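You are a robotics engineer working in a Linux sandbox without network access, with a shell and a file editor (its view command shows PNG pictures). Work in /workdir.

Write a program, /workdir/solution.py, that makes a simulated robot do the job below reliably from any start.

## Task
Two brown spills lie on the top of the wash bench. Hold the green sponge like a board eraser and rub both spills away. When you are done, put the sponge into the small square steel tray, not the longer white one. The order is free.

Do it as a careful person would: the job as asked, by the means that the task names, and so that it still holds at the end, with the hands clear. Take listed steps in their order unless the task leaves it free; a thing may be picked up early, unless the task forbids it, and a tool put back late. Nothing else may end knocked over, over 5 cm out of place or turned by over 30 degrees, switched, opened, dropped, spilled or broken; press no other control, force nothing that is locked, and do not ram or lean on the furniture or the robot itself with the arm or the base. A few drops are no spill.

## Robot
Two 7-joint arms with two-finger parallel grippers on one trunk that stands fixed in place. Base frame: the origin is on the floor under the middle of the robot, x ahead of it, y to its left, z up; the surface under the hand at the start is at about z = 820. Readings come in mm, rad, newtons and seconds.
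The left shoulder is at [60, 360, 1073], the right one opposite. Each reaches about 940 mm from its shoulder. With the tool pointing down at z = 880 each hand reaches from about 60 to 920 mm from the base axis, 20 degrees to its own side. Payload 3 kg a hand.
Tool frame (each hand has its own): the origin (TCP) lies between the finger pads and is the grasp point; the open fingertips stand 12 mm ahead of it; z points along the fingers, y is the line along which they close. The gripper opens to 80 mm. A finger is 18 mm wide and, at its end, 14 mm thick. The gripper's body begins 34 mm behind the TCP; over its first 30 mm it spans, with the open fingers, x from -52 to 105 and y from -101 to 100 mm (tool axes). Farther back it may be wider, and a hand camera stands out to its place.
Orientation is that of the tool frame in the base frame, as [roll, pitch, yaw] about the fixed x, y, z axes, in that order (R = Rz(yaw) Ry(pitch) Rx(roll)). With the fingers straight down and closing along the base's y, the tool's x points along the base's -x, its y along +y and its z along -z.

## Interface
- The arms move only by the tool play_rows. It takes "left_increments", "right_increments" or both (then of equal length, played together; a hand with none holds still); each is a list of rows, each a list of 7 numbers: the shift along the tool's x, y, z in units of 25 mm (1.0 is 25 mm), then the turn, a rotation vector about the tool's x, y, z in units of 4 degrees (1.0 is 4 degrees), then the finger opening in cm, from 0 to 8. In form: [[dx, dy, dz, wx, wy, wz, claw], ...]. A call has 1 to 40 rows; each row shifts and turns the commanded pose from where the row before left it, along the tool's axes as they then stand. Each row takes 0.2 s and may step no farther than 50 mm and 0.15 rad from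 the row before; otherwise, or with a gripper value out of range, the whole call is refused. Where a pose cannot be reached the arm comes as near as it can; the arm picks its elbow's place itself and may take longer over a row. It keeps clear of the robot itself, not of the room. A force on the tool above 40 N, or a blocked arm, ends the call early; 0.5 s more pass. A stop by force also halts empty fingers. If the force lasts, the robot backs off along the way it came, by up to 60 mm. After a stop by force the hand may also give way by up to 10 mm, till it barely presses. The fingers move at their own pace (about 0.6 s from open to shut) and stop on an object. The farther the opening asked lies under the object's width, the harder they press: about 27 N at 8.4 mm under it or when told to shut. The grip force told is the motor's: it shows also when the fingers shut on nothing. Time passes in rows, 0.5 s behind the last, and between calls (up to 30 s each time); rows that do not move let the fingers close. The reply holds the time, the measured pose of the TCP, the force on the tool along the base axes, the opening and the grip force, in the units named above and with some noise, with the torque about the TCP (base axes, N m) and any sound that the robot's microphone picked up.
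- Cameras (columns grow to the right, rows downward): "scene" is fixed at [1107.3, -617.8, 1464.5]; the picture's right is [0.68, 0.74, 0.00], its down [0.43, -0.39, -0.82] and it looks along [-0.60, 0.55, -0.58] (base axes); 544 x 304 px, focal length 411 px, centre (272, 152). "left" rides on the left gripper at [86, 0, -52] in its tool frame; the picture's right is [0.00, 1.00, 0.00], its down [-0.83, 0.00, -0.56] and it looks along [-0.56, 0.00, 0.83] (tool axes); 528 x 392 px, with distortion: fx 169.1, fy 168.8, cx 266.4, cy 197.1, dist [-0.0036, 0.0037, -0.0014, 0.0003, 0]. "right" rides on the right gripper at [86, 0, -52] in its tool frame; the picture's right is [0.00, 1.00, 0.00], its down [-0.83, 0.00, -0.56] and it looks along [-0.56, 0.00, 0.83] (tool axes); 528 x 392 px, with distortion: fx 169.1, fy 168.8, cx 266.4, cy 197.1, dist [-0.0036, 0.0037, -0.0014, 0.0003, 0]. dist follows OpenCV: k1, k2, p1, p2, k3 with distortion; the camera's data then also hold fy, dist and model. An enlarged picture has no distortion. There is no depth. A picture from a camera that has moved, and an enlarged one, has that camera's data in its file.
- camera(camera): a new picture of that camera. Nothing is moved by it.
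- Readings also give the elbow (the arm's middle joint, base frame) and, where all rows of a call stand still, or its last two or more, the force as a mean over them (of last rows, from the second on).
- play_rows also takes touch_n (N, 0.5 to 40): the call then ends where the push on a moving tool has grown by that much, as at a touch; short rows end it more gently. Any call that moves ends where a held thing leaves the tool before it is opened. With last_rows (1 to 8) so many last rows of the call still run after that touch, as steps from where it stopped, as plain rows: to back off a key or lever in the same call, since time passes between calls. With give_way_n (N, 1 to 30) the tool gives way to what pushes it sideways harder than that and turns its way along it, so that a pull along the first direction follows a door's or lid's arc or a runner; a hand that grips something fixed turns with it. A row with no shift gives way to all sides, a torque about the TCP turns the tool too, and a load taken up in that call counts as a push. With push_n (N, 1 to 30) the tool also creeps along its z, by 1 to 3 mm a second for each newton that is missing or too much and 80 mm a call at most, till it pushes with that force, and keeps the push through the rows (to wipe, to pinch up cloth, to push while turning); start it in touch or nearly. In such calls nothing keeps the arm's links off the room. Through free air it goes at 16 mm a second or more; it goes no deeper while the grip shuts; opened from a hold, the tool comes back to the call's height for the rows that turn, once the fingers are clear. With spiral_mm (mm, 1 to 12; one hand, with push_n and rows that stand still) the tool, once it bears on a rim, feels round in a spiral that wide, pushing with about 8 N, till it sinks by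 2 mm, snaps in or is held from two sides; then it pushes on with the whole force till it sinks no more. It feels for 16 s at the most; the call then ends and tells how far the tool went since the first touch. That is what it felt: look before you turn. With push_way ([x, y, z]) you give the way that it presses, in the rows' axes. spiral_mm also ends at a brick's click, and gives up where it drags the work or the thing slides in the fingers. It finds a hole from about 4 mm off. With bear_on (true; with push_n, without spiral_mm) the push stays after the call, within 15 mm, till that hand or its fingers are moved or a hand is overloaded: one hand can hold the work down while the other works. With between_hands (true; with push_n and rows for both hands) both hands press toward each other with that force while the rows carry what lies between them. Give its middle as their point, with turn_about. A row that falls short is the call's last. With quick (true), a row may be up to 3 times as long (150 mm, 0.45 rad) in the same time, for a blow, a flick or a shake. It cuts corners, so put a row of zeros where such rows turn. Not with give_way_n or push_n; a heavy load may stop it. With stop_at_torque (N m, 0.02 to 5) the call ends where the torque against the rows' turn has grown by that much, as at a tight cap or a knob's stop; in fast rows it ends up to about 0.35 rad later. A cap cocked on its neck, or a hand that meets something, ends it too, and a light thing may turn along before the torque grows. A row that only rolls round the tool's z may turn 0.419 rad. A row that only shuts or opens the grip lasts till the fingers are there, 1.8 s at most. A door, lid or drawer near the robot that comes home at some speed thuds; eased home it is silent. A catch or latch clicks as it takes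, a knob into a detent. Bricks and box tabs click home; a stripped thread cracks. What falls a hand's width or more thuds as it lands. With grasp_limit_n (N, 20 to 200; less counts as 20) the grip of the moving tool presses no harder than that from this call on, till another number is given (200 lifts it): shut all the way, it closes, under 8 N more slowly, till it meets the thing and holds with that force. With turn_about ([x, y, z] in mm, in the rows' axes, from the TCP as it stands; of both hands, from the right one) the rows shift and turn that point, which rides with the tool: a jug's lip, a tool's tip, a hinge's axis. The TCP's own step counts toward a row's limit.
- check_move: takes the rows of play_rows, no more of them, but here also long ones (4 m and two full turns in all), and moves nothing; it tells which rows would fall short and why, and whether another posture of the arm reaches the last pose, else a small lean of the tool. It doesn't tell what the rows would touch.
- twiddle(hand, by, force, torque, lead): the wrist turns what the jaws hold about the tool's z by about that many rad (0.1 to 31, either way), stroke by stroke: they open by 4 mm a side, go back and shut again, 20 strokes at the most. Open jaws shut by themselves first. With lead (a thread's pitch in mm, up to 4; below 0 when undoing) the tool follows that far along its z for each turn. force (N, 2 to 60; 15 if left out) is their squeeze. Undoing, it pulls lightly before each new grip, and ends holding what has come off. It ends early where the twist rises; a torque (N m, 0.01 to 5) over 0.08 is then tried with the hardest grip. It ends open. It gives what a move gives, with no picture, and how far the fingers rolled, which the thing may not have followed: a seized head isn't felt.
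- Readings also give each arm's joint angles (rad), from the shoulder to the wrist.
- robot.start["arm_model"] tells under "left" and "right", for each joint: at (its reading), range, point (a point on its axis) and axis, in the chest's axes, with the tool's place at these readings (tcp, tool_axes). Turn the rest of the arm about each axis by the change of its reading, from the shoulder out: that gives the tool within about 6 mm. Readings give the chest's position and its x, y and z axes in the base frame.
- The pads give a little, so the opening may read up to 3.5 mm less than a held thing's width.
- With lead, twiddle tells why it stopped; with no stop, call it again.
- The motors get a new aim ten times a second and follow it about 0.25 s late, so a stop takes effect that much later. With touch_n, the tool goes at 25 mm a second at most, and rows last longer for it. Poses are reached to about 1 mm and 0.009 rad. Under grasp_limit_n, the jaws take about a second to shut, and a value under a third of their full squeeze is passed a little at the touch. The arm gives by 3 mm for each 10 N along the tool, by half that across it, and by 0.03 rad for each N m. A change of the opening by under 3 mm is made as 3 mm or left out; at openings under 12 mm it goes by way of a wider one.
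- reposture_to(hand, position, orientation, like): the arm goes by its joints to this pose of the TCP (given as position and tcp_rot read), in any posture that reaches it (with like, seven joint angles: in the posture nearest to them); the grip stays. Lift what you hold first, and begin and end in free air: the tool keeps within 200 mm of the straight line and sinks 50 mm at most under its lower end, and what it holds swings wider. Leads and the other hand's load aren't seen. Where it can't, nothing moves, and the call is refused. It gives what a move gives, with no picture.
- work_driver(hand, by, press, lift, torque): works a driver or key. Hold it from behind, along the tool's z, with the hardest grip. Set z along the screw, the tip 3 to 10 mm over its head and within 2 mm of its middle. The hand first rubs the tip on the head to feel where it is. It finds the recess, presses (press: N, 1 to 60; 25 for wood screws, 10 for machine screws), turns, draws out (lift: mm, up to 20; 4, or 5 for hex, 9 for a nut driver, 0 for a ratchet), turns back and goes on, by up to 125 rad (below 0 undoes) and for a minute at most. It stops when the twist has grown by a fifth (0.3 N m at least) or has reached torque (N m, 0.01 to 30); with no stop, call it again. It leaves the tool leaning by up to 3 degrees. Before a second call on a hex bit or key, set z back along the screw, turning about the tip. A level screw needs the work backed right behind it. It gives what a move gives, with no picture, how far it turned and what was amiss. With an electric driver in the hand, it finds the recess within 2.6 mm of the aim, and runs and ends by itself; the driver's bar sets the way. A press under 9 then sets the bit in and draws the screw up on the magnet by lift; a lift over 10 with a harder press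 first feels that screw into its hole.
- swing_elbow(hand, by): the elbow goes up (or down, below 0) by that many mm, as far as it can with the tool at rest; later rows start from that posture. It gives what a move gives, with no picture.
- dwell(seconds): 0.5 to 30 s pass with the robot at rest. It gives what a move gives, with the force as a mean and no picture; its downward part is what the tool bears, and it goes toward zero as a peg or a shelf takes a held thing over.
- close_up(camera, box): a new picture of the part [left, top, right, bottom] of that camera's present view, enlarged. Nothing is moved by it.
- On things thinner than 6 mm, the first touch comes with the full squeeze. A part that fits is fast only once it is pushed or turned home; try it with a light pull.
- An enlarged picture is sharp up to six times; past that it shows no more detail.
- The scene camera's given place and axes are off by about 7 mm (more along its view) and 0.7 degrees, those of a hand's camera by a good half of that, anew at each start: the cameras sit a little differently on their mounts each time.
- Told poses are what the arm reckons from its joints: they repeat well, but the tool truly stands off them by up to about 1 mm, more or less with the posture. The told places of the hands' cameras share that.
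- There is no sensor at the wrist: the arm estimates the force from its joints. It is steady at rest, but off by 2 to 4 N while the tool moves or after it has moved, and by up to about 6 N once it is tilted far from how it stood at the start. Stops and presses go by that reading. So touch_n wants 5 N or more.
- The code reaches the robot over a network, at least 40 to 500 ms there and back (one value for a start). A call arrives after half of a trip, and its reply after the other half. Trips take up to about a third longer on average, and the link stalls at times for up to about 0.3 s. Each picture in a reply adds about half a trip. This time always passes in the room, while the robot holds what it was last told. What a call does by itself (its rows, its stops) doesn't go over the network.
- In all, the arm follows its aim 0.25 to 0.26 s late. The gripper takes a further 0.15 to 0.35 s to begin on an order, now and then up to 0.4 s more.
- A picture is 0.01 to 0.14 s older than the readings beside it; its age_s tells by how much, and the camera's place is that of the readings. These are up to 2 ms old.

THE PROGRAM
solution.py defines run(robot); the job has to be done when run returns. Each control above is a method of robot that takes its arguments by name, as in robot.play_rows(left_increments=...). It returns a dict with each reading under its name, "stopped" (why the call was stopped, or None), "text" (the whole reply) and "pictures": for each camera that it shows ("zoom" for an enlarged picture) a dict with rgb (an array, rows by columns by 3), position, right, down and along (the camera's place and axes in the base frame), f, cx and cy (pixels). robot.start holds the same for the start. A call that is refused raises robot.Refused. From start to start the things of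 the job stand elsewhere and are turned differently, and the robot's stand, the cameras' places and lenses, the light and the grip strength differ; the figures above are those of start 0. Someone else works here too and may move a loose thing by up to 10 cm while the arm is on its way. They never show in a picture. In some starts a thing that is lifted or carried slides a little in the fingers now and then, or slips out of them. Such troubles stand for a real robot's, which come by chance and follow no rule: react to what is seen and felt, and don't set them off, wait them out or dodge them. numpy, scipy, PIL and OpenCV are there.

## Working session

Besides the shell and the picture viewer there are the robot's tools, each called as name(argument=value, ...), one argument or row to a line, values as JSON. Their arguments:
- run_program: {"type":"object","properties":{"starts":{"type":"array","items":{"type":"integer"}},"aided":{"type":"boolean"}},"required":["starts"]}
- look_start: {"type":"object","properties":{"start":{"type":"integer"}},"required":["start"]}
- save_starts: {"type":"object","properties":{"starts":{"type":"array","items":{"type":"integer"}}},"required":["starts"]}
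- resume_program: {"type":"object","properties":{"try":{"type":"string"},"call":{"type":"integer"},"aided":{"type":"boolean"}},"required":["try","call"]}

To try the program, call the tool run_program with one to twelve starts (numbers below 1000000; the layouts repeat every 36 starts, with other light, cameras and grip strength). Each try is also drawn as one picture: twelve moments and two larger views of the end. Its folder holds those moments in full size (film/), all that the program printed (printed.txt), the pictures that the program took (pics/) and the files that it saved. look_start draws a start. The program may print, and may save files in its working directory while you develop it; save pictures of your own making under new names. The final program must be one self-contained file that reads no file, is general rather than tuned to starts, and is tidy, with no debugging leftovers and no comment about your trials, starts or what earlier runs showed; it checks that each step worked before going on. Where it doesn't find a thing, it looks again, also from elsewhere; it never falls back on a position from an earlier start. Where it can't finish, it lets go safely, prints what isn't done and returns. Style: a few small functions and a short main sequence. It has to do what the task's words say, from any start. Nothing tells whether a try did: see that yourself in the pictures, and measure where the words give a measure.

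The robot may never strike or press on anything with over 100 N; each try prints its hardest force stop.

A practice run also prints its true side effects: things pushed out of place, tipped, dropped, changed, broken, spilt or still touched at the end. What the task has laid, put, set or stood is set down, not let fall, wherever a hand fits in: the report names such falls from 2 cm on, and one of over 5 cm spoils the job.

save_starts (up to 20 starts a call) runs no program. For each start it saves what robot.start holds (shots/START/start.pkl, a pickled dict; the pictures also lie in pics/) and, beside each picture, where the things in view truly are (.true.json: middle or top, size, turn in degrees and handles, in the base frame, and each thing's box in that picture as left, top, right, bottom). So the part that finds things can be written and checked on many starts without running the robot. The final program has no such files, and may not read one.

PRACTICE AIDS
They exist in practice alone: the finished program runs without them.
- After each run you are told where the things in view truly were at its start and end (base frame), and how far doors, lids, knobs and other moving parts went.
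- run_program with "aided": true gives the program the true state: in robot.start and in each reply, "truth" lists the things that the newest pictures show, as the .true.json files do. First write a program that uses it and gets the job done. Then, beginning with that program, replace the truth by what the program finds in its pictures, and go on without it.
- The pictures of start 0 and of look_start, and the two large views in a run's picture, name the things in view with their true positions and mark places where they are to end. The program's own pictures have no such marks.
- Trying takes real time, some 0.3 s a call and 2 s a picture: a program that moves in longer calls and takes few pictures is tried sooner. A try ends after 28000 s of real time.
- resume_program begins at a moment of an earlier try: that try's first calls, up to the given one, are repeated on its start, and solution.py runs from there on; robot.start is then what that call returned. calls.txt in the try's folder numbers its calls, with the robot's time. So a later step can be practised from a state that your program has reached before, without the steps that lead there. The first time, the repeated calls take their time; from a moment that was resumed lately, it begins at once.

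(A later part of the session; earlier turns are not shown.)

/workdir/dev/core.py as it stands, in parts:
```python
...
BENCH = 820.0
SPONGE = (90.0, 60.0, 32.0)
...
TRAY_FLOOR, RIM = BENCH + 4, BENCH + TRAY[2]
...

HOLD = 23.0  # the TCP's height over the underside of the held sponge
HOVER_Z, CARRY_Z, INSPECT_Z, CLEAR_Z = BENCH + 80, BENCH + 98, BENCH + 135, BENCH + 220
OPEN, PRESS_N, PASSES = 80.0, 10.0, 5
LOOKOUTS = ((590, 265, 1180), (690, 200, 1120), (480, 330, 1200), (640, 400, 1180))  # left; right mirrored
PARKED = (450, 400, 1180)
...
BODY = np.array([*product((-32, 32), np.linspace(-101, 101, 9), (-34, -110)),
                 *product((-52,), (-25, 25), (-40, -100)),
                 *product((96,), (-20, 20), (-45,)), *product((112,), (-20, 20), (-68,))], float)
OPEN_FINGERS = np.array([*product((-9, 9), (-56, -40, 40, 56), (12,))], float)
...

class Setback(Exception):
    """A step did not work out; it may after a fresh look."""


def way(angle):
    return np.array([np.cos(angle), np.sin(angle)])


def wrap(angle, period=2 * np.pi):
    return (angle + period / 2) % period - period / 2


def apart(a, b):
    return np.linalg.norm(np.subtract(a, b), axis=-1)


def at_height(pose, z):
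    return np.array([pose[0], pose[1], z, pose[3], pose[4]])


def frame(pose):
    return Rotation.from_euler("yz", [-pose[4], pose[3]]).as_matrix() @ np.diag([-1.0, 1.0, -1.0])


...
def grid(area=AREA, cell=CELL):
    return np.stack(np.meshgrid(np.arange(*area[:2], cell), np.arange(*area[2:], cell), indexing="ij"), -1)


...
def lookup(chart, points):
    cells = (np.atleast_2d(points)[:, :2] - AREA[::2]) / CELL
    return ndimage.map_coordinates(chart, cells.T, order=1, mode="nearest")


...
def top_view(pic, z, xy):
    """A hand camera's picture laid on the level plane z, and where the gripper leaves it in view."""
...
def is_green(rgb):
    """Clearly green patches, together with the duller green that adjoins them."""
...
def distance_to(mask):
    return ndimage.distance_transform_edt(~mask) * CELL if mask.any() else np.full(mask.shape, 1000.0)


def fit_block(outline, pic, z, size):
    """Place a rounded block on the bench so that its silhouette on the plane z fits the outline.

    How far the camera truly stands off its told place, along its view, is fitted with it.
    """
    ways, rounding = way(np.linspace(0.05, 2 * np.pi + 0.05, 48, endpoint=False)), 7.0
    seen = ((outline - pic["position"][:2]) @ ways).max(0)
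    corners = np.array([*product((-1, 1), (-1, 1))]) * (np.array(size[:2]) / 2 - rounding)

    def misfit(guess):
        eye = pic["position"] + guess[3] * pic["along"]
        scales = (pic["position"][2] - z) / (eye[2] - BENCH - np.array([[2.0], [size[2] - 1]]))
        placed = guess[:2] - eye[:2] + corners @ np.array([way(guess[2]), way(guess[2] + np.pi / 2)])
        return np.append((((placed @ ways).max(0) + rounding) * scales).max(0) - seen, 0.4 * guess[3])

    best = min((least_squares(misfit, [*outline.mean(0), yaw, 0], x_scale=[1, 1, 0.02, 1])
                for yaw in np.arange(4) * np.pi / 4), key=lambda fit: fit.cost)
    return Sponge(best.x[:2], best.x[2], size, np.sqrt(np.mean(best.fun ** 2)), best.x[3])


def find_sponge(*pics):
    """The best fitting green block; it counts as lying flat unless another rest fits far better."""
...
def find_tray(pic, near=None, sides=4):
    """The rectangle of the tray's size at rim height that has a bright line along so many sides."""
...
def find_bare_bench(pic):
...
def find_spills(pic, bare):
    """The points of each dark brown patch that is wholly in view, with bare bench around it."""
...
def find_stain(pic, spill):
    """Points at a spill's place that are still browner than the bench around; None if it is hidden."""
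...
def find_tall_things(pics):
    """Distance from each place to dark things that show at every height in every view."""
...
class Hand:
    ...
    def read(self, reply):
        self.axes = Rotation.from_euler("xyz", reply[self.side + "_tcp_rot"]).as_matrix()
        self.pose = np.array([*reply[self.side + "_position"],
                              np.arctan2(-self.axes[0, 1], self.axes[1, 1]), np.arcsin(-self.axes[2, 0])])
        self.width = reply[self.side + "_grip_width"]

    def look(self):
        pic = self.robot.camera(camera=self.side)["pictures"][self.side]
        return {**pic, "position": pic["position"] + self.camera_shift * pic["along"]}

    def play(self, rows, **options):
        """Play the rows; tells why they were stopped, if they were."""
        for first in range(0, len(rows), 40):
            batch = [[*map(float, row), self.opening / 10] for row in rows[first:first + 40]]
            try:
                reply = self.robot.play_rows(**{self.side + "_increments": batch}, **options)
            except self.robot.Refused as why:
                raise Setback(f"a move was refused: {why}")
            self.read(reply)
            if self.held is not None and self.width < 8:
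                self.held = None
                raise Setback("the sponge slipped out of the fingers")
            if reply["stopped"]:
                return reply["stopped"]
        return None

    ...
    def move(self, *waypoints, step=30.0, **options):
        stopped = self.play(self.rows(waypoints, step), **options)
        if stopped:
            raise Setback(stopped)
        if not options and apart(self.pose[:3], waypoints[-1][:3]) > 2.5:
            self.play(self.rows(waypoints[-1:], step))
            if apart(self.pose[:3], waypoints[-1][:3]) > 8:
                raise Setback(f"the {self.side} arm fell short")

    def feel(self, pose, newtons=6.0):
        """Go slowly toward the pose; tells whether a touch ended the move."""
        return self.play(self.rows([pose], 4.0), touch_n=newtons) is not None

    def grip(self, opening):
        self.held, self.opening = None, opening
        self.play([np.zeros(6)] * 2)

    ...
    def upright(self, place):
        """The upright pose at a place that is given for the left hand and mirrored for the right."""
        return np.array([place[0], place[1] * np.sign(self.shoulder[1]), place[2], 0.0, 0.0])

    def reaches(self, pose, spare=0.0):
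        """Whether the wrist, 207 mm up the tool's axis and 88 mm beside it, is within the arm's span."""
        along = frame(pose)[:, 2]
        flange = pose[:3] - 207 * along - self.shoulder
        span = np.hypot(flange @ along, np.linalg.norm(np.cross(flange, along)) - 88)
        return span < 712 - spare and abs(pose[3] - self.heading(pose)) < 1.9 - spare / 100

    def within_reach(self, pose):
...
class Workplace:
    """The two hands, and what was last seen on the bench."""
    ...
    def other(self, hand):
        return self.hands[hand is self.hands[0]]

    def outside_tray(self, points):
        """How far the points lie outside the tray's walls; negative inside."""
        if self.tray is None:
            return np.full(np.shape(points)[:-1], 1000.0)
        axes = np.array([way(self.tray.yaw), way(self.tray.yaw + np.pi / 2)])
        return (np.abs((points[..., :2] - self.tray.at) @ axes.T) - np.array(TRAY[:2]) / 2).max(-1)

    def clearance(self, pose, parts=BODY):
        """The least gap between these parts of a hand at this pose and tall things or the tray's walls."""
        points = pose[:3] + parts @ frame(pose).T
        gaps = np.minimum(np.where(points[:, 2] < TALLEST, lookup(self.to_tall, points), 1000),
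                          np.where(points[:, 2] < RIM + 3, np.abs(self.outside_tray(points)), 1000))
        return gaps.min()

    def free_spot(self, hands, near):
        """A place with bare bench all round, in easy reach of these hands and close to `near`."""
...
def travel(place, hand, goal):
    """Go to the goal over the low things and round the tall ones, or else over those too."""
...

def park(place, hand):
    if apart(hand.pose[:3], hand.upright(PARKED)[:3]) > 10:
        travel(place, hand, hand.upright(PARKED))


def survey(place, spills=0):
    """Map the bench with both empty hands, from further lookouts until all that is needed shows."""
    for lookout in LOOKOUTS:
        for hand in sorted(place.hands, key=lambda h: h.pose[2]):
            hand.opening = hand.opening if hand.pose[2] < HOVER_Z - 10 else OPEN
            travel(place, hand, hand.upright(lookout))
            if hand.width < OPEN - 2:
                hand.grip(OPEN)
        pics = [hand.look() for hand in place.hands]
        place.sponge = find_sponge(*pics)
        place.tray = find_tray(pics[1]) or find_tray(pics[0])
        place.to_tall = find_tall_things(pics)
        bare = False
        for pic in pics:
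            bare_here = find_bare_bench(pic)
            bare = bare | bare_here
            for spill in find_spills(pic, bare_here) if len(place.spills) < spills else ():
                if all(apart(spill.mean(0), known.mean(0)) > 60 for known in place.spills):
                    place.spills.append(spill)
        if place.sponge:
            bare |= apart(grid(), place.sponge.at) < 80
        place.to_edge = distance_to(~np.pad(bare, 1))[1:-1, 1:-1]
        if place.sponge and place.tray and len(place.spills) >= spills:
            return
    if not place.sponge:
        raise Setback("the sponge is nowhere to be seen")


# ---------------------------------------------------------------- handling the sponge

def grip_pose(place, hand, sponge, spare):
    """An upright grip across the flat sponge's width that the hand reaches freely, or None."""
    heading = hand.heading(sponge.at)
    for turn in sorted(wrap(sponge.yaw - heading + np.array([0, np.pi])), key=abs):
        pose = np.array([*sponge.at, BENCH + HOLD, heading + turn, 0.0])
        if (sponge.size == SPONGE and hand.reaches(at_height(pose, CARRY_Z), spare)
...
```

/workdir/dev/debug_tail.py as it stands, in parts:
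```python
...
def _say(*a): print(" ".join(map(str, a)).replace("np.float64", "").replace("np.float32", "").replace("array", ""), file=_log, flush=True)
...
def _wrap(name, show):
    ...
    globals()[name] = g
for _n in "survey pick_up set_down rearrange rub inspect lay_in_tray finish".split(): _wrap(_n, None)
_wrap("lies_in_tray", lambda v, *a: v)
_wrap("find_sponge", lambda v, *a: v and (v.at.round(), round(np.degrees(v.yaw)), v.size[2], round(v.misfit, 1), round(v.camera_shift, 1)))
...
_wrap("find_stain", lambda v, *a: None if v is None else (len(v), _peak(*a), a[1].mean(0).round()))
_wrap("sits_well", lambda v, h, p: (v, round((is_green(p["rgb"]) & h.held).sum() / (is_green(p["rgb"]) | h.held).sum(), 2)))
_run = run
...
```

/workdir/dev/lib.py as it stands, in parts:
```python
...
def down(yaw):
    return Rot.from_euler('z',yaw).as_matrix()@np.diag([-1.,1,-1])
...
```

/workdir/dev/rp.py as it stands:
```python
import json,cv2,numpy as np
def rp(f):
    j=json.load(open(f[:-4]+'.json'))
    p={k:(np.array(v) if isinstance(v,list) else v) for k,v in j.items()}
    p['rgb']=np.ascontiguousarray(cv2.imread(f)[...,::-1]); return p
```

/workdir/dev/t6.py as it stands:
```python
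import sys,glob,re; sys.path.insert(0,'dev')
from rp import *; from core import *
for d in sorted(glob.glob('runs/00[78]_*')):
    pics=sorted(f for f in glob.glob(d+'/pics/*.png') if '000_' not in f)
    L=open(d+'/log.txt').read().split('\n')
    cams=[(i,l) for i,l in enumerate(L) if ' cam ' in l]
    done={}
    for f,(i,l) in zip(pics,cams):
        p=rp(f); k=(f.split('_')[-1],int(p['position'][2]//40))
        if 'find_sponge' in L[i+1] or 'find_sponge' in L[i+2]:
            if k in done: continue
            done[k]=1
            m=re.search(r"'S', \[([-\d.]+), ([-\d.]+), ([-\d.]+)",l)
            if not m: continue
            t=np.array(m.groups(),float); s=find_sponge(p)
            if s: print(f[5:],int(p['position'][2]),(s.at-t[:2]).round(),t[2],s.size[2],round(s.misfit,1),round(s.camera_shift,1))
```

View /workdir/dev/m.png

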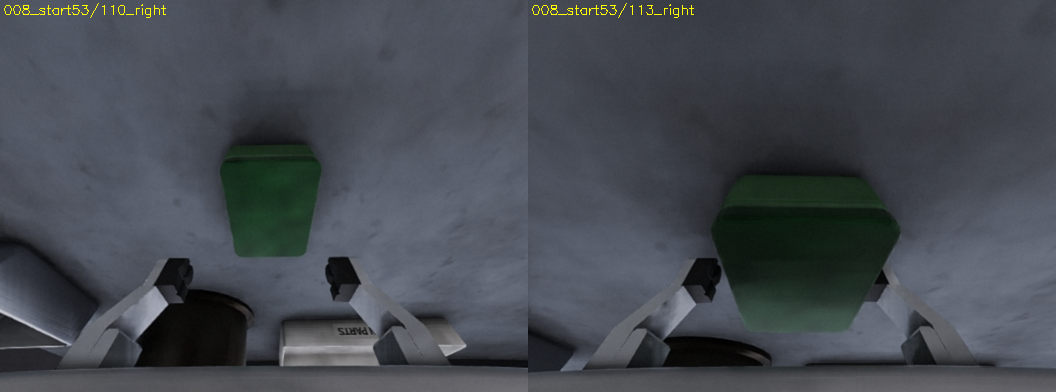

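```bash
cd /workdir; cp dev/core.py dev/core_v1.py; python3 - <<'E'
s=open('dev/core.py').read()
def rep(a,b):
    global s
    assert s.count(a)==1,(s.count(a),a)
    s=s.replace(a,b)
def swap(start,end,new):
    global s
    i=s.index(start); j=s.index(end,i) if end else len(s)
    s=s[:i]+new+s[j:]
swap("HOLD = 23.0","LOOKOUTS",'''HOLD = 22.5  # the TCP's height over the underside of the held sponge
HOVER_Z, CARRY_Z, CLEAR_Z = BENCH + 80, BENCH + 130, BENCH + 220
OPEN, PINCH = 80.0, 18.0  # a tighter pinch squeezes the sponge out, a looser one lets it creep
PRESS_N, PASSES = 9.0, 8
''')
swap("class Setback","def way(",'''class Setback(Exception):
    """A step did not work out; it may after a fresh look."""
    weight = 1


class Knock(Setback):
    """A move ran into something, which must not happen over and over."""
    weight = 4


''')
rep('''        return np.append((((placed @ ways).max(0) + rounding) * scales).max(0) - seen, 0.4 * guess[3])
''','''        return np.append((((placed @ ways).max(0) + rounding) * scales).max(0) + blur - seen, 0.4 * guess[3])
''')
rep('''    corners = np.array([*product((-1, 1), (-1, 1))]) * (np.array(size[:2]) / 2 - rounding)
''','''    corners = np.array([*product((-1, 1), (-1, 1))]) * (np.array(size[:2]) / 2 - rounding)
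    blur = 0.6 * (pic["position"][2] - z) / pic["f"]
''')
rep('''            if self.held is not None and self.width < 8:
''','''            if self.held is not None and self.width < PINCH + 1.5:
''')
rep('''        if stopped:
            raise Setback(stopped)
''','''        if stopped:
            raise (Knock if "force" in stopped or "blocked" in stopped else Setback)(stopped)
''')
swap("def park(place",None,'''def park(place, hand):
    if apart(hand.pose[:3], hand.upright(PARKED)[:3]) > 10:
        travel(place, hand, hand.upright(PARKED))


def look_from(place, hand, pose):
    """A picture from this pose, with empty fingers out of the way or the sponge still well in them."""
    travel(place, hand, pose)
    if hand.held is None and hand.opening < OPEN:
        hand.grip(OPEN)
    pic = hand.look()
    if hand.held is not None:
        now = is_green(pic["rgb"])
        if (now & hand.held).sum() < 0.7 * (now | hand.held).sum():
            raise Setback("the sponge has slid in the fingers")
    return pic


def note_spills(place, pic, bare):
    for spill in find_spills(pic, bare):
        if len(place.spills) < 2 and all(apart(spill.mean(0), s.mean(0)) > 60 for s in place.spills):
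            place.spills.append(spill)


def survey(place):
    """Map the bench with both empty hands, from further lookouts until all that is needed shows."""
    for lookout in LOOKOUTS:
        pics = {hand.side: look_from(place, hand, hand.upright(lookout))
                for hand in sorted(place.hands, key=lambda h: h.pose[2])}
        place.sponge = find_sponge(*pics.values())
        place.tray = find_tray(pics["right"]) or find_tray(pics["left"])
        place.to_tall = find_tall_things(pics.values())
        bare = {side: find_bare_bench(pic) for side, pic in pics.items()}
        for side in ("left", "right"):
            note_spills(place, pics[side], bare[side])
        free = bare["left"] | bare["right"] | (place.sponge is not None and apart(grid(), place.sponge.at) < 80)
        place.to_edge = distance_to(~np.pad(free, 1))[1:-1, 1:-1]
        if place.sponge and place.tray and len(place.spills) == 2:
            return
    if not place.sponge:
        raise Setback("the sponge is nowhere to be seen")


# ---------------------------------------------------------------- handling the sponge

def grip_pose(place, hand, sponge, spare):
    """An upright grip across the flat sponge's width that the hand reaches freely, or None."""
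    heading = hand.heading(sponge.at)
    floor = TRAY_FLOOR if place.outside_tray(sponge.at) < 0 else BENCH
    for turn in sorted(wrap(sponge.yaw - heading + np.array([0, np.pi])), key=abs):
        pose = np.array([*sponge.at, floor + HOLD, heading + turn, 0.0])
        if (sponge.size == SPONGE and hand.reaches(at_height(pose, CARRY_Z), spare)
                and place.clearance(pose) > spare and place.clearance(pose, OPEN_FINGERS) > spare / 2):
            return pose
    return None


def line_up(place, hand):
    """Hover over the sponge, following it if it was moved, and return the pose to grip it in."""
    sponge, place.sponge = place.sponge, None
    for _ in range(4):
        pose = grip_pose(place, hand, sponge, 0)
        if pose is None:
            break
        if apart(hand.pose[:3], at_height(pose, HOVER_Z)[:3]) < 15 and abs(hand.pose[3] - pose[3]) < 0.15:
            return pose
        sponge = find_sponge(look_from(place, hand, at_height(pose, HOVER_Z)))
        if sponge is None or sponge.misfit > 5:
            break
        if apart(sponge.at, pose[:2]) < 25:
            hand.camera_shift += sponge.camera_shift
    raise Setback("the sponge cannot be gripped where it was seen")


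def pick_up(place, hand):
    """Grip the sponge from above by its long sides, once it is seen to lie between the fingers."""
    park(place, place.other(hand))
    pose = line_up(place, hand)
    hand.move(at_height(pose, HOVER_Z))
    if hand.feel(pose, 8.0) and hand.pose[2] > pose[2] + 4:
        raise Setback("a finger met something beside the sponge")
    gap = pose[:2] + grid((-30, 11, -16, 17)) @ np.array([way(pose[3]), way(pose[3] + np.pi / 2)])
    if is_green(top_view(hand.look(), pose[2] - HOLD + SPONGE[2], gap)[0]).mean() < 0.85:
        raise Setback("the sponge is not between the fingers")
    hand.grip(PINCH)
    hand.move(at_height(pose, pose[2] + 15))
    if hand.width < PINCH + 1.5:
        raise Setback("the fingers did not close on the sponge")
    hand.held = is_green(hand.look()["rgb"])


def touch_down(hand, pose, lowest):
    """Lower the held sponge until it bears on the surface, which is expected at the pose."""
    touched = hand.feel(at_height(pose, lowest))
    if touched and hand.pose[2] > pose[2] + 6:
        touched = hand.feel(at_height(pose, lowest))
    if hand.pose[2] > max(pose[2], lowest) + 22:
        raise Setback("the sponge met something on the way down")
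    return touched


def release(hand):
    hand.grip(SPONGE[1] + 10)
    hand.move(at_height(hand.pose, max(HOVER_Z, hand.pose[2] + 40)), step=15.0)


def set_down(place, hand):
    """Lay the sponge on the bench nearby, where both hands reach it."""
    spot = place.free_spot(place.hands, hand.pose[:2])
    pose = np.array([*spot, BENCH + HOLD, 0.0, 0.0])
    travel(place, hand, at_height(pose, CARRY_Z))
    place.to_edge = np.minimum(place.to_edge, apart(grid(), spot))
    touch_down(hand, pose, BENCH + 15)
    release(hand)


def let_go(place):
    for hand in place.hands:
        if hand.held is not None:
            set_down(place, hand)


def look_afresh(place):
    let_go(place)
    survey(place)


def stroke(place, hand, start, end, tip_z, press):
    """Draw the shut fingertips from start to end at this height, or pressed on what is there."""
    def poses(turn, tilt):
        pose = np.array([*start, tip_z, hand.heading(start) + turn, tilt])
        pose[:3] -= 12 * frame(pose)[:, 2]
        return pose, pose + [*(end - start), 0, 0, 0]

    options = [poses(turn, tilt) for tilt in np.radians([0, 15, 25, 33]) for turn in (0, 0.4, -0.4, 0.8, -0.8)]
    options = [pair for pair in options if all(hand.reaches(at_height(p, HOVER_Z), 5) for p in pair)]
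    first, last = max(options, key=lambda pair: min(25, *map(place.clearance, pair)), default=(None, None))
    if first is None or place.clearance(first) < -10:
        raise Setback("the sponge is out of reach")
    park(place, place.other(hand))
    hand.grip(0.0)
    travel(place, hand, at_height(first, max(HOVER_Z, first[2] + 35)))
    if hand.feel(first - [0, 0, 12 * press, 0, 0]) != press:
        raise Setback("the sponge is not where it was seen")
    hand.move(at_height(last, hand.pose[2] - 1.5 * press), step=10.0)


def rearrange(place):
    """Tip a standing sponge flat, or slide a flat one to where a hand can grip it."""
    sponge, place.sponge = place.sponge, None
    hand = min(place.hands, key=lambda h: apart(h.shoulder[:2], sponge.at))
    if sponge.size == SPONGE:
        stroke(place, hand, sponge.at, place.free_spot([hand], sponge.at), BENCH + SPONGE[2], True)
    else:
        across = way(sponge.yaw + np.pi / 2)
        across = max(across, -across, key=lambda a: lookup(place.to_edge, sponge.at + 70 * a)[0])
        stroke(place, hand, sponge.at - 48 * across, sponge.at + 35 * across, BENCH + sponge.size[2] - 12, False)


def fetch(place, hand):
    """Get the sponge into this hand, by way of the other hand where need be."""
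    for _ in range(6):
        if hand.held is not None:
            return
        if place.sponge is None:
            look_afresh(place)
        takers = [h for h in (hand, place.other(hand)) if grip_pose(place, h, place.sponge, 12) is not None]
        if takers:
            pick_up(place, takers[0])
        else:
            rearrange(place)
    raise Setback(f"the {hand.side} hand cannot get hold of the sponge")


# ---------------------------------------------------------------- the job

def rub(place, hand, points):
    """Press the sponge flat on the bench and rub to and fro, lane by lane, over the points."""
    (x0, y0), (x1, y1) = points.min(0), points.max(0)
    lanes = np.linspace(y0 + 12, y1 - 12, int((y1 - y0) / 30) + 1)
    path = [np.array([x, y, BENCH + HOLD, 0.0, 0.0])
            for k, y in enumerate(lanes) for x in ((x0, x1), (x1, x0))[k % 2]]
    travel(place, hand, at_height(path[0], CARRY_Z))
    if not touch_down(hand, path[0], BENCH + 15):
        raise Setback("the sponge does not reach the bench")
    for _ in range(PASSES):
        hand.move(*(at_height(pose, hand.pose[2]) for pose in path), step=14.0, push_n=PRESS_N)
        if hand.pose[2] < BENCH + 15:
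            raise Setback("the sponge has slid up between the fingers")
        path.reverse()


def inspect(place, hand, spill):
    """What is left of the spill, seen past the held sponge."""
    for shift in ((72, 0), (85, -25), (60, -60)):
        pose = hand.within_reach([*(spill.mean(0) + shift), CARRY_Z + 5, 0.0, 0.0])
        stain = find_stain(look_from(place, hand, pose), spill)
        if stain is not None:
            return stain
    raise Setback("the spill's place is hidden")


def clean(place, spill):
    hand = min(place.hands, key=lambda h: max(apart(h.shoulder[:2], s).max() for s in place.spills))
    fetch(place, hand)
    stain = inspect(place, hand, spill)
    for _ in range(2):
        rub(place, hand, np.vstack([spill, stain]))
        stain = inspect(place, hand, spill)
        if len(stain) < 10:
            return
    raise Setback("a stain is left")


def tray_pose(place, hand):
    """Where the held sponge rests squarely on the tray's floor; a far tray takes a tilted hand."""
    tray, heading = place.tray, hand.heading(place.tray.at)
    turns = sorted((abs(wrap(tray.yaw + k * np.pi / 2 - heading)) + 0.5 * (k % 2 == 0), k) for k in range(4))
    for tilt, back, (_, k) in product(np.radians([0, 8, 15, 22, 30]), (0, 12), turns):
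        z = TRAY_FLOOR + HOLD * np.cos(tilt) + SPONGE[0] / 2 * np.sin(tilt)
        yaw = heading + wrap(tray.yaw + k * np.pi / 2 - heading)
        pose = np.array([*(tray.at - back * way(heading)), z, yaw, tilt])
        pose[2] = max(z, RIM + 5 - (BODY @ frame(pose).T)[:, 2].min())
        if hand.reaches(at_height(pose, CARRY_Z), 3) and place.clearance(pose) > 8:
            return pose
    raise Setback("the tray is out of reach")


def lay_in_tray(place, hand):
    """Carry the sponge over the tray, following it if it was moved, and set the sponge down."""
    for _ in range(4):
        if place.tray is None:
            raise Setback("the steel tray is not to be seen")
        pose = tray_pose(place, hand)
        if apart(hand.pose[:2], pose[:2]) < 15 and abs(hand.pose[3] - pose[3]) < 0.15 and hand.pose[2] > RIM:
            hand.move(at_height(pose, CARRY_Z))
            touch_down(hand, pose, max(pose[2] - 8, RIM + 4 - (BODY @ frame(pose).T)[:, 2].min()))
            return release(hand)
        pic = look_from(place, hand, at_height(pose, CARRY_Z))
        place.tray = find_tray(pic, place.tray, sides=3) or place.tray._replace(score=0)
        if not place.tray.score:
            break
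    raise Setback("the steel tray is not where it was seen")


def in_tray(place, sponge):
    """Whether the whole sponge lies on the tray's floor, between its walls."""
    if sponge is None or sponge.misfit > 6:
        return False
    corners = np.array([*product((-0.5, 0.5), (-0.5, 0.5))]) * sponge.size[:2]
    corners = sponge.at + corners @ np.array([way(sponge.yaw), way(sponge.yaw + np.pi / 2)])
    return place.outside_tray(corners).max() < 4


def put_away(place):
    if place.tray is None:
        raise Setback("the steel tray is nowhere to be seen")
    hand = min(place.hands, key=lambda h: apart(h.shoulder[:2], place.tray.at))
    if not in_tray(place, place.sponge) or grip_pose(place, hand, place.sponge, 12) is not None:
        fetch(place, hand)
        lay_in_tray(place, hand)
    pic = look_from(place, hand, hand.within_reach([*(place.tray.at + [30, 0]), CLEAR_Z, 0.0, 0.0]))
    place.tray = find_tray(pic, place.tray) or place.tray
    if not in_tray(place, find_sponge(pic)):
        raise Setback("the sponge does not lie in the tray")


def clear_hands(place):
    let_go(place)
    for hand in place.hands:
        park(place, hand)


def persist(what, step, place, *arguments):
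    """Do a step, and after a setback do it again from a fresh look; tells whether it was done."""
    setbacks = 0
    while setbacks < 8:
        try:
            if setbacks:
                look_afresh(place)
            step(place, *arguments)
            return True
        except Setback as why:
            print(f"Setback in {what}: {why}")
            setbacks += why.weight
    print(f"Not done: {what}")
    return False


def run(robot):
    place = Workplace(robot)
    done = [persist("finding the sponge", survey, place), len(place.spills) == 2]
    if not done[1]:
        print(f"Not done: only {len(place.spills)} of the two spills were found")
    for spill in place.spills:
        done.append(persist(f"rubbing away the spill at {spill.mean(0).round()}", clean, place, spill))
    done.append(persist("putting the sponge into the steel tray", put_away, place))
    done.append(persist("clearing the hands", clear_hands, place))
    if all(done):
        print("Both spills are rubbed away and the sponge lies in the steel tray.")
''')
open('dev/core.py','w').write(s)
t=open('dev/debug_tail.py').read()
t=t.replace('"survey pick_up set_down rearrange rub inspect lay_in_tray finish"','"survey pick_up set_down rearrange rub inspect lay_in_tray clear_hands"')
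t=t.replace('_wrap("lies_in_tray", lambda v, *a: v)','_wrap("in_tray", lambda v, *a: v)')
i=t.index('_wrap("sits_well"'); j=t.index('\n',i)
t=t[:i]+'''_look = Hand.look
def _l(h):
    p = _look(h)
    if h.held is not None: _say("       iou", round((is_green(p["rgb"]) & h.held).sum() / (is_green(p["rgb"]) | h.held).sum(), 2))
    return p
Hand.look = _l'''+t[j:]
open('dev/debug_tail.py','w').write(t)
E
python3 dev/t6.py | awk '{print $1,$2,$3,$4,$5,$6,$7,$8,$9}' | grep "003_\|004_\|01[34]_"; cat dev/core.py dev/debug_tail.py > solution.py
```

```text
007_start3/pics/003_left.png 1232 [ 1. -2.] 836.0 32.0 0.4 -0.7
007_start3/pics/004_right.png 1231 [-3. 4.] 836.0 32.0 0.8 -4.4 
007_start3/pics/014_left.png 951 [-4. 1.] 836.0 32.0 0.5 1.5 
008_start48/pics/003_left.png 1231 [ 2. -3.] 836.0 32.0 0.8 -7.1
008_start48/pics/004_right.png 1231 [-1. -3.] 836.0 32.0 0.6 0.6 
008_start48/pics/013_left.png 950 [1. 2.] 836.0 32.0 0.5 0.4 
008_start49/pics/003_left.png 1231 [-1. 1.] 836.0 32.0 0.4 -1.5 
008_start49/pics/004_right.png 1231 [ 4. -6.] 836.0 32.0 0.6 0.0
008_start49/pics/014_left.png 952 [-2. 1.] 836.0 32.0 0.4 -2.1 
008_start50/pics/003_left.png 1232 [4. 8.] 836.0 32.0 0.6 5.9 
008_start50/pics/004_right.png 1231 [ 2. -6.] 836.0 32.0 0.7 7.2
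008_start50/pics/013_left.png 952 [3. 4.] 836.0 32.0 0.5 3.3 
008_start51/pics/003_left.png 1231 [-0. -3.] 836.0 32.0 1.4 12.9 
008_start51/pics/004_right.png 1231 [4. 1.] 836.0 32.0 0.6 3.9 
008_start51/pics/013_left.png 952 [-2. 0.] 836.0 32.0 1.1 15.0 
008_start52/pics/003_left.png 1231 [ 3. -3.] 836.0 32.0 0.5 4.0
008_start52/pics/004_right.png 1231 [1. 3.] 836.0 32.0 0.4 -2.6 
008_start53/pics/003_left.png 1231 [ 4. -4.] 836.0 32.0 1.4 3.9
008_start53/pics/004_right.png 1231 [ 5. -9.] 836.0 32.0 0.6 6.5
```

run_program(
  starts=[48,49,51,52],
  aided=true,
)

```text
start 48: the program ran to its end; ended at 225 s after 71 calls; force stops 0; side effects: none; picture: runs/011_start48/film.png
truly, at the start (base frame, mm): sponge middle [667.0, -65.0, 836.0]; drip tray middle [853.0, -432.0, 845.0], turned 53.0 degrees; ultrasonic bath start button middle [733.0, 520.0, 850.0], slid to -0.0 (shut 0.0, open 5.0); ultrasonic bath lid middle [839.0, 600.0, 1003.0], turned to -0.0 degrees (shut 0.0, open 100.0)
truly, at the end (base frame, mm): sponge middle [840.0, -435.0, 840.0]; drip tray middle [853.0, -432.0, 845.0], turned 53.0 degrees
truly, parts that move: ultrasonic bath start button slides from 0 (shut) to 5 (open) mm: -0 at the start, -0 to -0 on the way, -0 at the end; ultrasonic bath lid turns from 0 (shut) to 100 (open) degrees: -0 at the start, -0 to -0 on the way, -0 at the end
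Both spills are rubbed away and the sponge lies in the steel tray.

start 49: the program ran to its end; ended at 243 s after 72 calls; force stops 0; side effects: none; picture: runs/011_start49/film.png
truly, at the start (base frame, mm): sponge middle [565.0, -94.0, 836.0]; drip tray middle [597.0, -573.0, 845.0], turned 53.0 degrees
truly, at the end (base frame, mm): sponge middle [597.0, -579.0, 840.0]; drip tray middle [597.0, -573.0, 845.0], turned 53.0 degrees; ultrasonic bath start button middle [733.0, 470.0, 850.0], slid to -0.0 (shut 0.0, open 5.0)
truly, parts that move: ultrasonic bath start button slides from 0 (shut) to 5 (open) mm: -0 at the start, -0 to -0 on the way, -0 at the end; ultrasonic bath lid turns from 0 (shut) to 100 (open) degrees: -0 at the start, -0 to -0 on the way, -0 at the end
Both spills are rubbed away and the sponge lies in the steel tray.

start 51: the program ran to its end; ended at 221 s after 72 calls; force stops 0; side effects: none; picture: runs/011_start51/film.png
truly, at the start (base frame, mm): sponge middle [540.0, -164.0, 836.0]; drip tray middle [646.0, -434.0, 845.0], turned 5.0 degrees; smeared pump casing middle [884.0, -140.0, 904.0], turned 0.0 degrees; measuring jug middle [1004.0, -320.0, 892.0], turned -90.0 degrees
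truly, at the end (base frame, mm): sponge middle [649.0, -432.0, 840.0]; drip tray middle [646.0, -434.0, 845.0], turned 5.0 degrees; ultrasonic bath start button middle [633.0, 570.0, 850.0], slid to -0.0 (shut 0.0, open 5.0); ultrasonic bath lid middle [739.0, 650.0, 1003.0], turned to -0.0 degrees (shut 0.0, open 100.0)
truly, parts that move: ultrasonic bath lid turns from 0 (shut) to 100 (open) degrees: -0 at the start, -0 to -0 on the way, -0 at the end; ultrasonic bath start button slides from 0 (shut) to 5 (open) mm: -0 at the start, -0 to -0 on the way, -0 at the end
Both spills are rubbed away and the sponge lies in the steel tray.

start 52: the program ran to its end; ended at 250 s after 83 calls; force stops 0; side effects: none; picture: runs/011_start52/film.png
truly, at the start (base frame, mm): sponge middle [824.0, 68.0, 836.0]; drip tray middle [613.0, -442.0, 845.0], turned 15.0 degrees
truly, at the end (base frame, mm): sponge middle [618.0, -439.0, 840.0]; drip tray middle [613.0, -442.0, 845.0], turned 15.0 degrees
truly, parts that move: ultrasonic bath start button slides from 0 (shut) to 5 (open) mm: -0 at the start, -0 to -0 on the way, -0 at the end; ultrasonic bath lid turns from 0 (shut) to 100 (open) degrees: -0 at the start, -0 to -0 on the way, -0 at the end; ultrasonic bath power switch turns from 0 (shut) to 90 (open) degrees: -0 at the start, -0 to -0 on the way, -0 at the end
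Both spills are rubbed away and the sponge lies in the steel tray.
```

```bash
cd /workdir; cat > dev/summ.py <<'E'
import sys,re,glob
for d in sorted(sum((glob.glob(f'runs/{a}*') for a in sys.argv[1:]),[])):
    L=open(d+'/log.txt').read().split('\n')
    w=[float(m.group(1)) for l in L if (m:=re.search(r' w ([\d.]+) ',l)) and 10<float(m.group(1))<50]
    off=[float(m.group(1)) for l in L if (m:=re.search(r'\[\(\[.*?, .*?, +([-\d.]+)\]\)\]',l)) and 'w 0.0' not in l]
    z=[float(m.group(1)) for l in L if 'push_n' in l and (m:=re.search(r', ([\d.]+)\] F',l))]
    iou=[float(l.split()[-1]) for l in L if ' iou ' in l]
    st=[m.group(1)+'/'+m.group(2) for l in L if (m:=re.search(r'find_stain -> \((\d+), ([-\d.]+)',l)) and int(m.group(1))<500]
    steps=''.join({'survey':'S','pick_up':'P','set_down':'d','rearrange':'R','rub':'r','lay_in_tray':'T','clear_hands':'.'}.get(l,'') for l in L)
    tr=[m.group(1) for l in L if (m:=re.search(r'find_tray -> .*\(([\d.]+)\)\)',l))]
    print(d[5:],steps,'w',w and (min(w),max(w)),'off',off and min(off),'z',z and min(z),'iou',iou and min(iou),st,'tray',' '.join(tr), 'NONE'*any('find_tray -> None' in l for l in L), 'HEARD'*any('heard' in l for l in L))
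E
python3 dev/summ.py 011
```

```text
011_start48 SPrrdSPT. w (21.9, 22.7) off -8.0 z 837.8 iou 0.93 ['0/0.024', '0/0.019'] tray 0.94 0.95 0.86 1.36  
011_start49 SPrrdSPT. w (22.0, 22.8) off -12.0 z 838.6 iou 0.86 ['0/0.03', '0/0.009'] tray 1.24 1.18 0.76 1.66  
011_start51 SPrrdSPT. w (21.4, 22.1) off -11.0 z 836.8 iou 0.93 ['0/0.022', '0/0.021'] tray 0.95 0.94 1.05 1.69  
011_start52 SRSPrrdSPT. w (22.1, 22.5) off -10.0 z 838.4 iou 0.91 ['0/0.029', '0/0.019'] tray 1.29 1.25 1.38 1.14 1.78  
```

run_program(
  starts=[54,55,56,57,58,59,60,61,62,63,64,65],
  aided=true,
)

```text
start 54: the program ran to its end; ended at 231 s after 72 calls; force stops 0; side effects: none; picture: runs/012_start54/film.png
truly, at the start (base frame, mm): sponge middle [534.0, -203.0, 836.0]; drip tray middle [606.0, -387.0, 845.0], turned -10.0 degrees; smeared pump casing middle [800.0, -243.0, 904.0], turned 0.0 degrees
truly, at the end (base frame, mm): sponge middle [612.0, -391.0, 840.0]; drip tray middle [606.0, -387.0, 845.0], turned -10.0 degrees; ultrasonic bath start button middle [683.0, 520.0, 850.0], slid to -0.0 (shut 0.0, open 5.0); ultrasonic bath lid middle [789.0, 600.0, 1003.0], turned to -0.0 degrees (shut 0.0, open 100.0)
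truly, parts that move: ultrasonic bath start button slides from 0 (shut) to 5 (open) mm: -0 at the start, -0 to -0 on the way, -0 at the end; ultrasonic bath lid turns from 0 (shut) to 100 (open) degrees: -0 at the start, -0 to -0 on the way, -0 at the end
Both spills are rubbed away and the sponge lies in the steel tray.

start 55: the program ran to its end; ended at 222 s after 72 calls; force stops 0; side effects: none; picture: runs/012_start55/film.png
truly, at the start (base frame, mm): sponge middle [707.0, -65.0, 836.0]; drip tray middle [550.0, -449.0, 845.0], turned 11.0 degrees; smeared pump casing middle [800.0, -304.0, 904.0], turned 0.0 degrees; ultrasonic bath start button middle [683.0, 570.0, 850.0], slid to -0.0 (shut 0.0, open 5.0); ultrasonic bath lid middle [789.0, 650.0, 1003.0], turned to -0.0 degrees (shut 0.0, open 100.0)
truly, at the end (base frame, mm): sponge middle [549.0, -451.0, 840.0]; drip tray middle [550.0, -449.0, 845.0], turned 11.0 degrees; ultrasonic bath start button middle [683.0, 570.0, 850.0], slid to -0.0 (shut 0.0, open 5.0)
truly, parts that move: ultrasonic bath start button slides from 0 (shut) to 5 (open) mm: -0 at the start, -0 to -0 on the way, -0 at the end; ultrasonic bath lid turns from 0 (shut) to 100 (open) degrees: -0 at the start, -0 to -0 on the way, -0 at the end
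Both spills are rubbed away and the sponge lies in the steel tray.

start 56: the program ran to its end; ended at 217 s after 72 calls; force stops 0; side effects: none; picture: runs/012_start56/film.png
truly, at the start (base frame, mm): sponge middle [500.0, 28.0, 836.0]; drip tray middle [766.0, -432.0, 845.0], turned -104.0 degrees; smeared pump casing middle [827.0, -190.0, 904.0], turned 0.0 degrees; ultrasonic bath start button middle [633.0, 520.0, 850.0], slid to -0.0 (shut 0.0, open 5.0); ultrasonic bath lid middle [739.0, 600.0, 1003.0], turned to -0.0 degrees (shut 0.0, open 100.0)
truly, at the end (base frame, mm): sponge middle [765.0, -436.0, 840.0]; drip tray middle [766.0, -432.0, 845.0], turned -104.0 degrees; ultrasonic bath lid middle [739.0, 600.0, 1003.0], turned to -0.0 degrees (shut 0.0, open 100.0); ultrasonic bath start button middle [633.0, 520.0, 850.0], slid to -0.0 (shut 0.0, open 5.0)
truly, parts that move: ultrasonic bath start button slides from 0 (shut) to 5 (open) mm: -0 at the start, -0 to -0 on the way, -0 at the end; ultrasonic bath lid turns from 0 (shut) to 100 (open) degrees: -0 at the start, -0 to -0 on the way, -0 at the end
Both spills are rubbed away and the sponge lies in the steel tray.

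start 57: the program ran to its end; ended at 222 s after 71 calls; force stops 0; side effects: none; picture: runs/012_start57/film.png
truly, at the start (base frame, mm): sponge middle [581.0, -57.0, 836.0]; drip tray middle [589.0, -530.0, 845.0], turned -175.0 degrees; smeared pump casing middle [800.0, -319.0, 904.0], turned 0.0 degrees; measuring jug middle [920.0, -499.0, 892.0], turned -90.0 degrees
truly, at the end (base frame, mm): sponge middle [592.0, -527.0, 840.0]; drip tray middle [589.0, -530.0, 845.0], turned -175.0 degrees; ultrasonic bath start button middle [683.0, 520.0, 850.0], slid to -0.0 (shut 0.0, open 5.0); ultrasonic bath lid middle [789.0, 600.0, 1003.0], turned to -0.0 degrees (shut 0.0, open 100.0)
truly, parts that move: ultrasonic bath start button slides from 0 (shut) to 5 (open) mm: -0 at the start, -0 to -0 on the way, -0 at the end; ultrasonic bath lid turns from 0 (shut) to 100 (open) degrees: -0 at the start, -0 to -0 on the way, -0 at the end
Both spills are rubbed away and the sponge lies in the steel tray.

start 58: the program ran to its end; ended at 228 s after 71 calls; force stops 0; side effects: none; picture: runs/012_start58/film.png
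truly, at the start (base frame, mm): sponge middle [603.0, -76.0, 836.0]; drip tray middle [779.0, -470.0, 845.0], turned -166.0 degrees; smeared pump casing middle [911.0, -190.0, 904.0], turned 0.0 degrees; ultrasonic bath start button middle [633.0, 520.0, 850.0], slid to -0.0 (shut 0.0, open 5.0)
truly, at the end (base frame, mm): sponge middle [783.0, -466.0, 840.0]; drip tray middle [779.0, -470.0, 845.0], turned -167.0 degrees; ultrasonic bath lid middle [739.0, 600.0, 1003.0], turned to -0.0 degrees (shut 0.0, open 100.0); ultrasonic bath start button middle [633.0, 520.0, 850.0], slid to -0.0 (shut 0.0, open 5.0)
truly, parts that move: ultrasonic bath start button slides from 0 (shut) to 5 (open) mm: -0 at the start, -0 to -0 on the way, -0 at the end; ultrasonic bath lid turns from 0 (shut) to 100 (open) degrees: -0 at the start, -0 to -0 on the way, -0 at the end
Both spills are rubbed away and the sponge lies in the steel tray.

start 59: the program ran to its end; ended at 385 s after 131 calls; force stops 0; side effects: none; picture: runs/012_start59/film.png
truly, at the start (base frame, mm): sponge middle [505.0, -136.0, 836.0]; drip tray middle [517.0, -461.0, 845.0], turned -36.0 degrees; smeared pump casing middle [750.0, -359.0, 904.0], turned 0.0 degrees; ultrasonic bath start button middle [633.0, 520.0, 850.0], slid to -0.0 (shut 0.0, open 5.0)
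truly, at the end (base frame, mm): sponge middle [638.0, -62.0, 836.0]; drip tray middle [517.0, -461.0, 845.0], turned -36.0 degrees; ultrasonic bath lid middle [739.0, 600.0, 1003.0], turned to -0.0 degrees (shut 0.0, open 100.0); ultrasonic bath start button middle [633.0, 520.0, 850.0], slid to -0.0 (shut 0.0, open 5.0); smeared pump casing middle [750.0, -359.0, 904.0], turned 0.0 degrees
truly, parts that move: ultrasonic bath start button slides from 0 (shut) to 5 (open) mm: -0 at the start, -0 to -0 on the way, -0 at the end; ultrasonic bath lid turns from 0 (shut) to 100 (open) degrees: -0 at the start, -0 to -0 on the way, -0 at the end
Setback in putting the sponge into the steel tray: the sponge is not between the fingers
Setback in putting the sponge into the steel tray: the sponge is not between the fingers
Setback in putting the sponge into the steel tray: the sponge is not between the fingers
Setback in putting the sponge into the steel tray: the sponge is not between the fingers
Setback in putting the sponge into the steel tray: the sponge is not between the fingers
Setback in putting the sponge into the steel tray: the sponge is not between the fingers
Setback in putting the sponge into the steel tray: the sponge is not between the fingers
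Setback in putting the sponge into the steel tray: the sponge is not between the fingers
Not done: putting the sponge into the steel tray

start 60: the program ran to its end; ended at 370 s after 140 calls; force stops 0; side effects: none; picture: runs/012_start60/film.png
truly, at the start (base frame, mm): sponge middle [700.0, -134.0, 836.0]; drip tray middle [849.0, -436.0, 845.0], turned 105.0 degrees; smeared pump casing middle [896.0, -190.0, 904.0], turned 0.0 degrees
truly, at the end (base frame, mm): sponge middle [669.0, -53.0, 836.0]; drip tray middle [849.0, -436.0, 845.0], turned 105.0 degrees
truly, parts that move: ultrasonic bath start button slides from 0 (shut) to 5 (open) mm: -0 at the start, -0 to -0 on the way, -0 at the end; ultrasonic bath lid turns from 0 (shut) to 100 (open) degrees: -0 at the start, -0 to -0 on the way, -0 at the end
Setback in putting the sponge into the steel tray: the sponge is not between the fingers
Setback in putting the sponge into the steel tray: the sponge is not between the fingers
Setback in putting the sponge into the steel tray: the sponge is not between the fingers
Setback in putting the sponge into the steel tray: the sponge is not between the fingers
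Setback in putting the sponge into the steel tray: the sponge is not between the fingers
Setback in putting the sponge into the steel tray: the sponge is not between the fingers
Setback in putting the sponge into the steel tray: the sponge is not between the fingers
Setback in putting the sponge into the steel tray: the sponge is not between the fingers
Not done: putting the sponge into the steel tray

start 61: the program ran to its end; ended at 223 s after 72 calls; force stops 0; side effects: none; picture: runs/012_start61/film.png
truly, at the start (base frame, mm): sponge middle [572.0, -134.0, 836.0]; drip tray middle [680.0, -517.0, 845.0], turned -68.0 degrees; smeared pump casing middle [826.0, -240.0, 904.0], turned 0.0 degrees; ultrasonic bath start button middle [633.0, 470.0, 850.0], slid to -0.0 (shut 0.0, open 5.0); ultrasonic bath lid middle [739.0, 550.0, 1003.0], turned to -0.0 degrees (shut 0.0, open 100.0); draining tray middle [946.0, 50.0, 840.0], turned -90.0 degrees
truly, at the end (base frame, mm): sponge middle [681.0, -517.0, 840.0]; drip tray middle [680.0, -517.0, 845.0], turned -67.0 degrees; ultrasonic bath lid middle [739.0, 550.0, 1003.0], turned to -0.0 degrees (shut 0.0, open 100.0); ultrasonic bath start button middle [633.0, 470.0, 850.0], slid to -0.0 (shut 0.0, open 5.0)
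truly, parts that move: ultrasonic bath start button slides from 0 (shut) to 5 (open) mm: -0 at the start, -0 to -0 on the way, -0 at the end; ultrasonic bath lid turns from 0 (shut) to 100 (open) degrees: -0 at the start, -0 to -0 on the way, -0 at the end
Both spills are rubbed away and the sponge lies in the steel tray.

start 62: the program ran to its end; ended at 273 s after 92 calls; force stops 0; side effects: none; picture: runs/012_start62/film.png
truly, at the start (base frame, mm): sponge middle [627.0, -377.0, 836.0]; drip tray middle [552.0, -573.0, 845.0], turned -52.0 degrees
truly, at the end (base frame, mm): sponge middle [577.0, -566.0, 840.0]; drip tray middle [552.0, -573.0, 845.0], turned -52.0 degrees; ultrasonic bath start button middle [683.0, 470.0, 850.0], slid to -0.0 (shut 0.0, open 5.0); ultrasonic bath lid middle [789.0, 550.0, 1003.0], turned to -0.0 degrees (shut 0.0, open 100.0)
truly, parts that move: ultrasonic bath lid turns from 0 (shut) to 100 (open) degrees: -0 at the start, -0 to -0 on the way, -0 at the end; ultrasonic bath start button slides from 0 (shut) to 5 (open) mm: -0 at the start, -0 to -0 on the way, -0 at the end
Both spills are rubbed away and the sponge lies in the steel tray.

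start 63: the program ran to its end; ended at 406 s after 160 calls; force stops 0; side effects: none; picture: runs/012_start63/film.png
truly, at the start (base frame, mm): sponge middle [611.0, -276.0, 836.0]; drip tray middle [839.0, -485.0, 845.0], turned -33.0 degrees
truly, at the end (base frame, mm): sponge middle [646.0, -91.0, 836.0]; drip tray middle [839.0, -485.0, 845.0], turned -33.0 degrees; ultrasonic bath start button middle [733.0, 470.0, 850.0], slid to -0.0 (shut 0.0, open 5.0)
truly, parts that move: ultrasonic bath start button slides from 0 (shut) to 5 (open) mm: -0 at the start, -0 to -0 on the way, -0 at the end; ultrasonic bath lid turns from 0 (shut) to 100 (open) degrees: -0 at the start, -0 to -0 on the way, -0 at the end; ultrasonic bath power switch turns from 0 (shut) to 90 (open) degrees: -0 at the start, -0 to -0 on the way, -0 at the end
Setback in putting the sponge into the steel tray: the sponge is not between the fingers
Setback in putting the sponge into the steel tray: the sponge is not between the fingers
Setback in putting the sponge into the steel tray: the sponge is not between the fingers
Setback in putting the sponge into the steel tray: the sponge is not between the fingers
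Setback in putting the sponge into the steel tray: the sponge is not between the fingers
Setback in putting the sponge into the steel tray: the sponge is not between the fingers
Setback in putting the sponge into the steel tray: the sponge is not between the fingers
Setback in putting the sponge into the steel tray: the sponge is not between the fingers
Not done: putting the sponge into the steel tray

start 64: the program ran to its end; ended at 548 s after 254 calls; force stops 0; side effects: none; picture: runs/012_start64/film.png
truly, at the start (base frame, mm): sponge middle [553.0, -89.0, 836.0]; drip tray middle [536.0, -406.0, 845.0], turned -87.0 degrees; smeared pump casing middle [750.0, -275.0, 904.0], turned 0.0 degrees; ultrasonic bath start button middle [633.0, 520.0, 850.0], slid to -0.0 (shut 0.0, open 5.0)
truly, at the end (base frame, mm): sponge middle [525.0, -218.0, 836.0]; drip tray middle [536.0, -406.0, 845.0], turned -87.0 degrees; ultrasonic bath lid middle [739.0, 600.0, 1003.0], turned to -0.0 degrees (shut 0.0, open 100.0); ultrasonic bath start button middle [633.0, 520.0, 850.0], slid to -0.0 (shut 0.0, open 5.0); smeared pump casing middle [750.0, -275.0, 904.0], turned 0.0 degrees
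truly, parts that move: ultrasonic bath start button slides from 0 (shut) to 5 (open) mm: -0 at the start, -0 to -0 on the way, -0 at the end; ultrasonic bath lid turns from 0 (shut) to 100 (open) degrees: -0 at the start, -0 to -0 on the way, -0 at the end
Setback in putting the sponge into the steel tray: the steel tray is not where it was seen
Setback in putting the sponge into the steel tray: the steel tray is not where it was seen
Setback in putting the sponge into the steel tray: the sponge met something on the way down
Setback in putting the sponge into the steel tray: the steel tray is not where it was seen
Setback in putting the sponge into the steel tray: the steel tray is not where it was seen
Setback in putting the sponge into the steel tray: the sponge met something on the way down
Setback in putting the sponge into the steel tray: the steel tray is not where it was seen
Setback in putting the sponge into the steel tray: the steel tray is not where it was seen
Not done: putting the sponge into the steel tray

start 65: the program ran to its end; ended at 235 s after 83 calls; force stops 0; side effects: none; picture: runs/012_start65/film.png
truly, at the start (base frame, mm): sponge middle [762.0, -51.0, 836.0]; drip tray middle [537.0, -305.0, 845.0], turned -126.0 degrees; ultrasonic bath start button middle [633.0, 520.0, 850.0], slid to -0.0 (shut 0.0, open 5.0); ultrasonic bath lid middle [739.0, 600.0, 1003.0], turned to -0.0 degrees (shut 0.0, open 100.0)
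truly, at the end (base frame, mm): sponge middle [539.0, -309.0, 840.0]; drip tray middle [537.0, -305.0, 845.0], turned -126.0 degrees; ultrasonic bath lid middle [739.0, 600.0, 1003.0], turned to -0.0 degrees (shut 0.0, open 100.0); ultrasonic bath start button middle [633.0, 520.0, 850.0], slid to -0.0 (shut 0.0, open 5.0)
truly, parts that move: ultrasonic bath start button slides from 0 (shut) to 5 (open) mm: -0 at the start, -0 to -0 on the way, -0 at the end; ultrasonic bath lid turns from 0 (shut) to 100 (open) degrees: -0 at the start, -0 to -0 on the way, -0 at the end
Both spills are rubbed away and the sponge lies in the steel tray.
```

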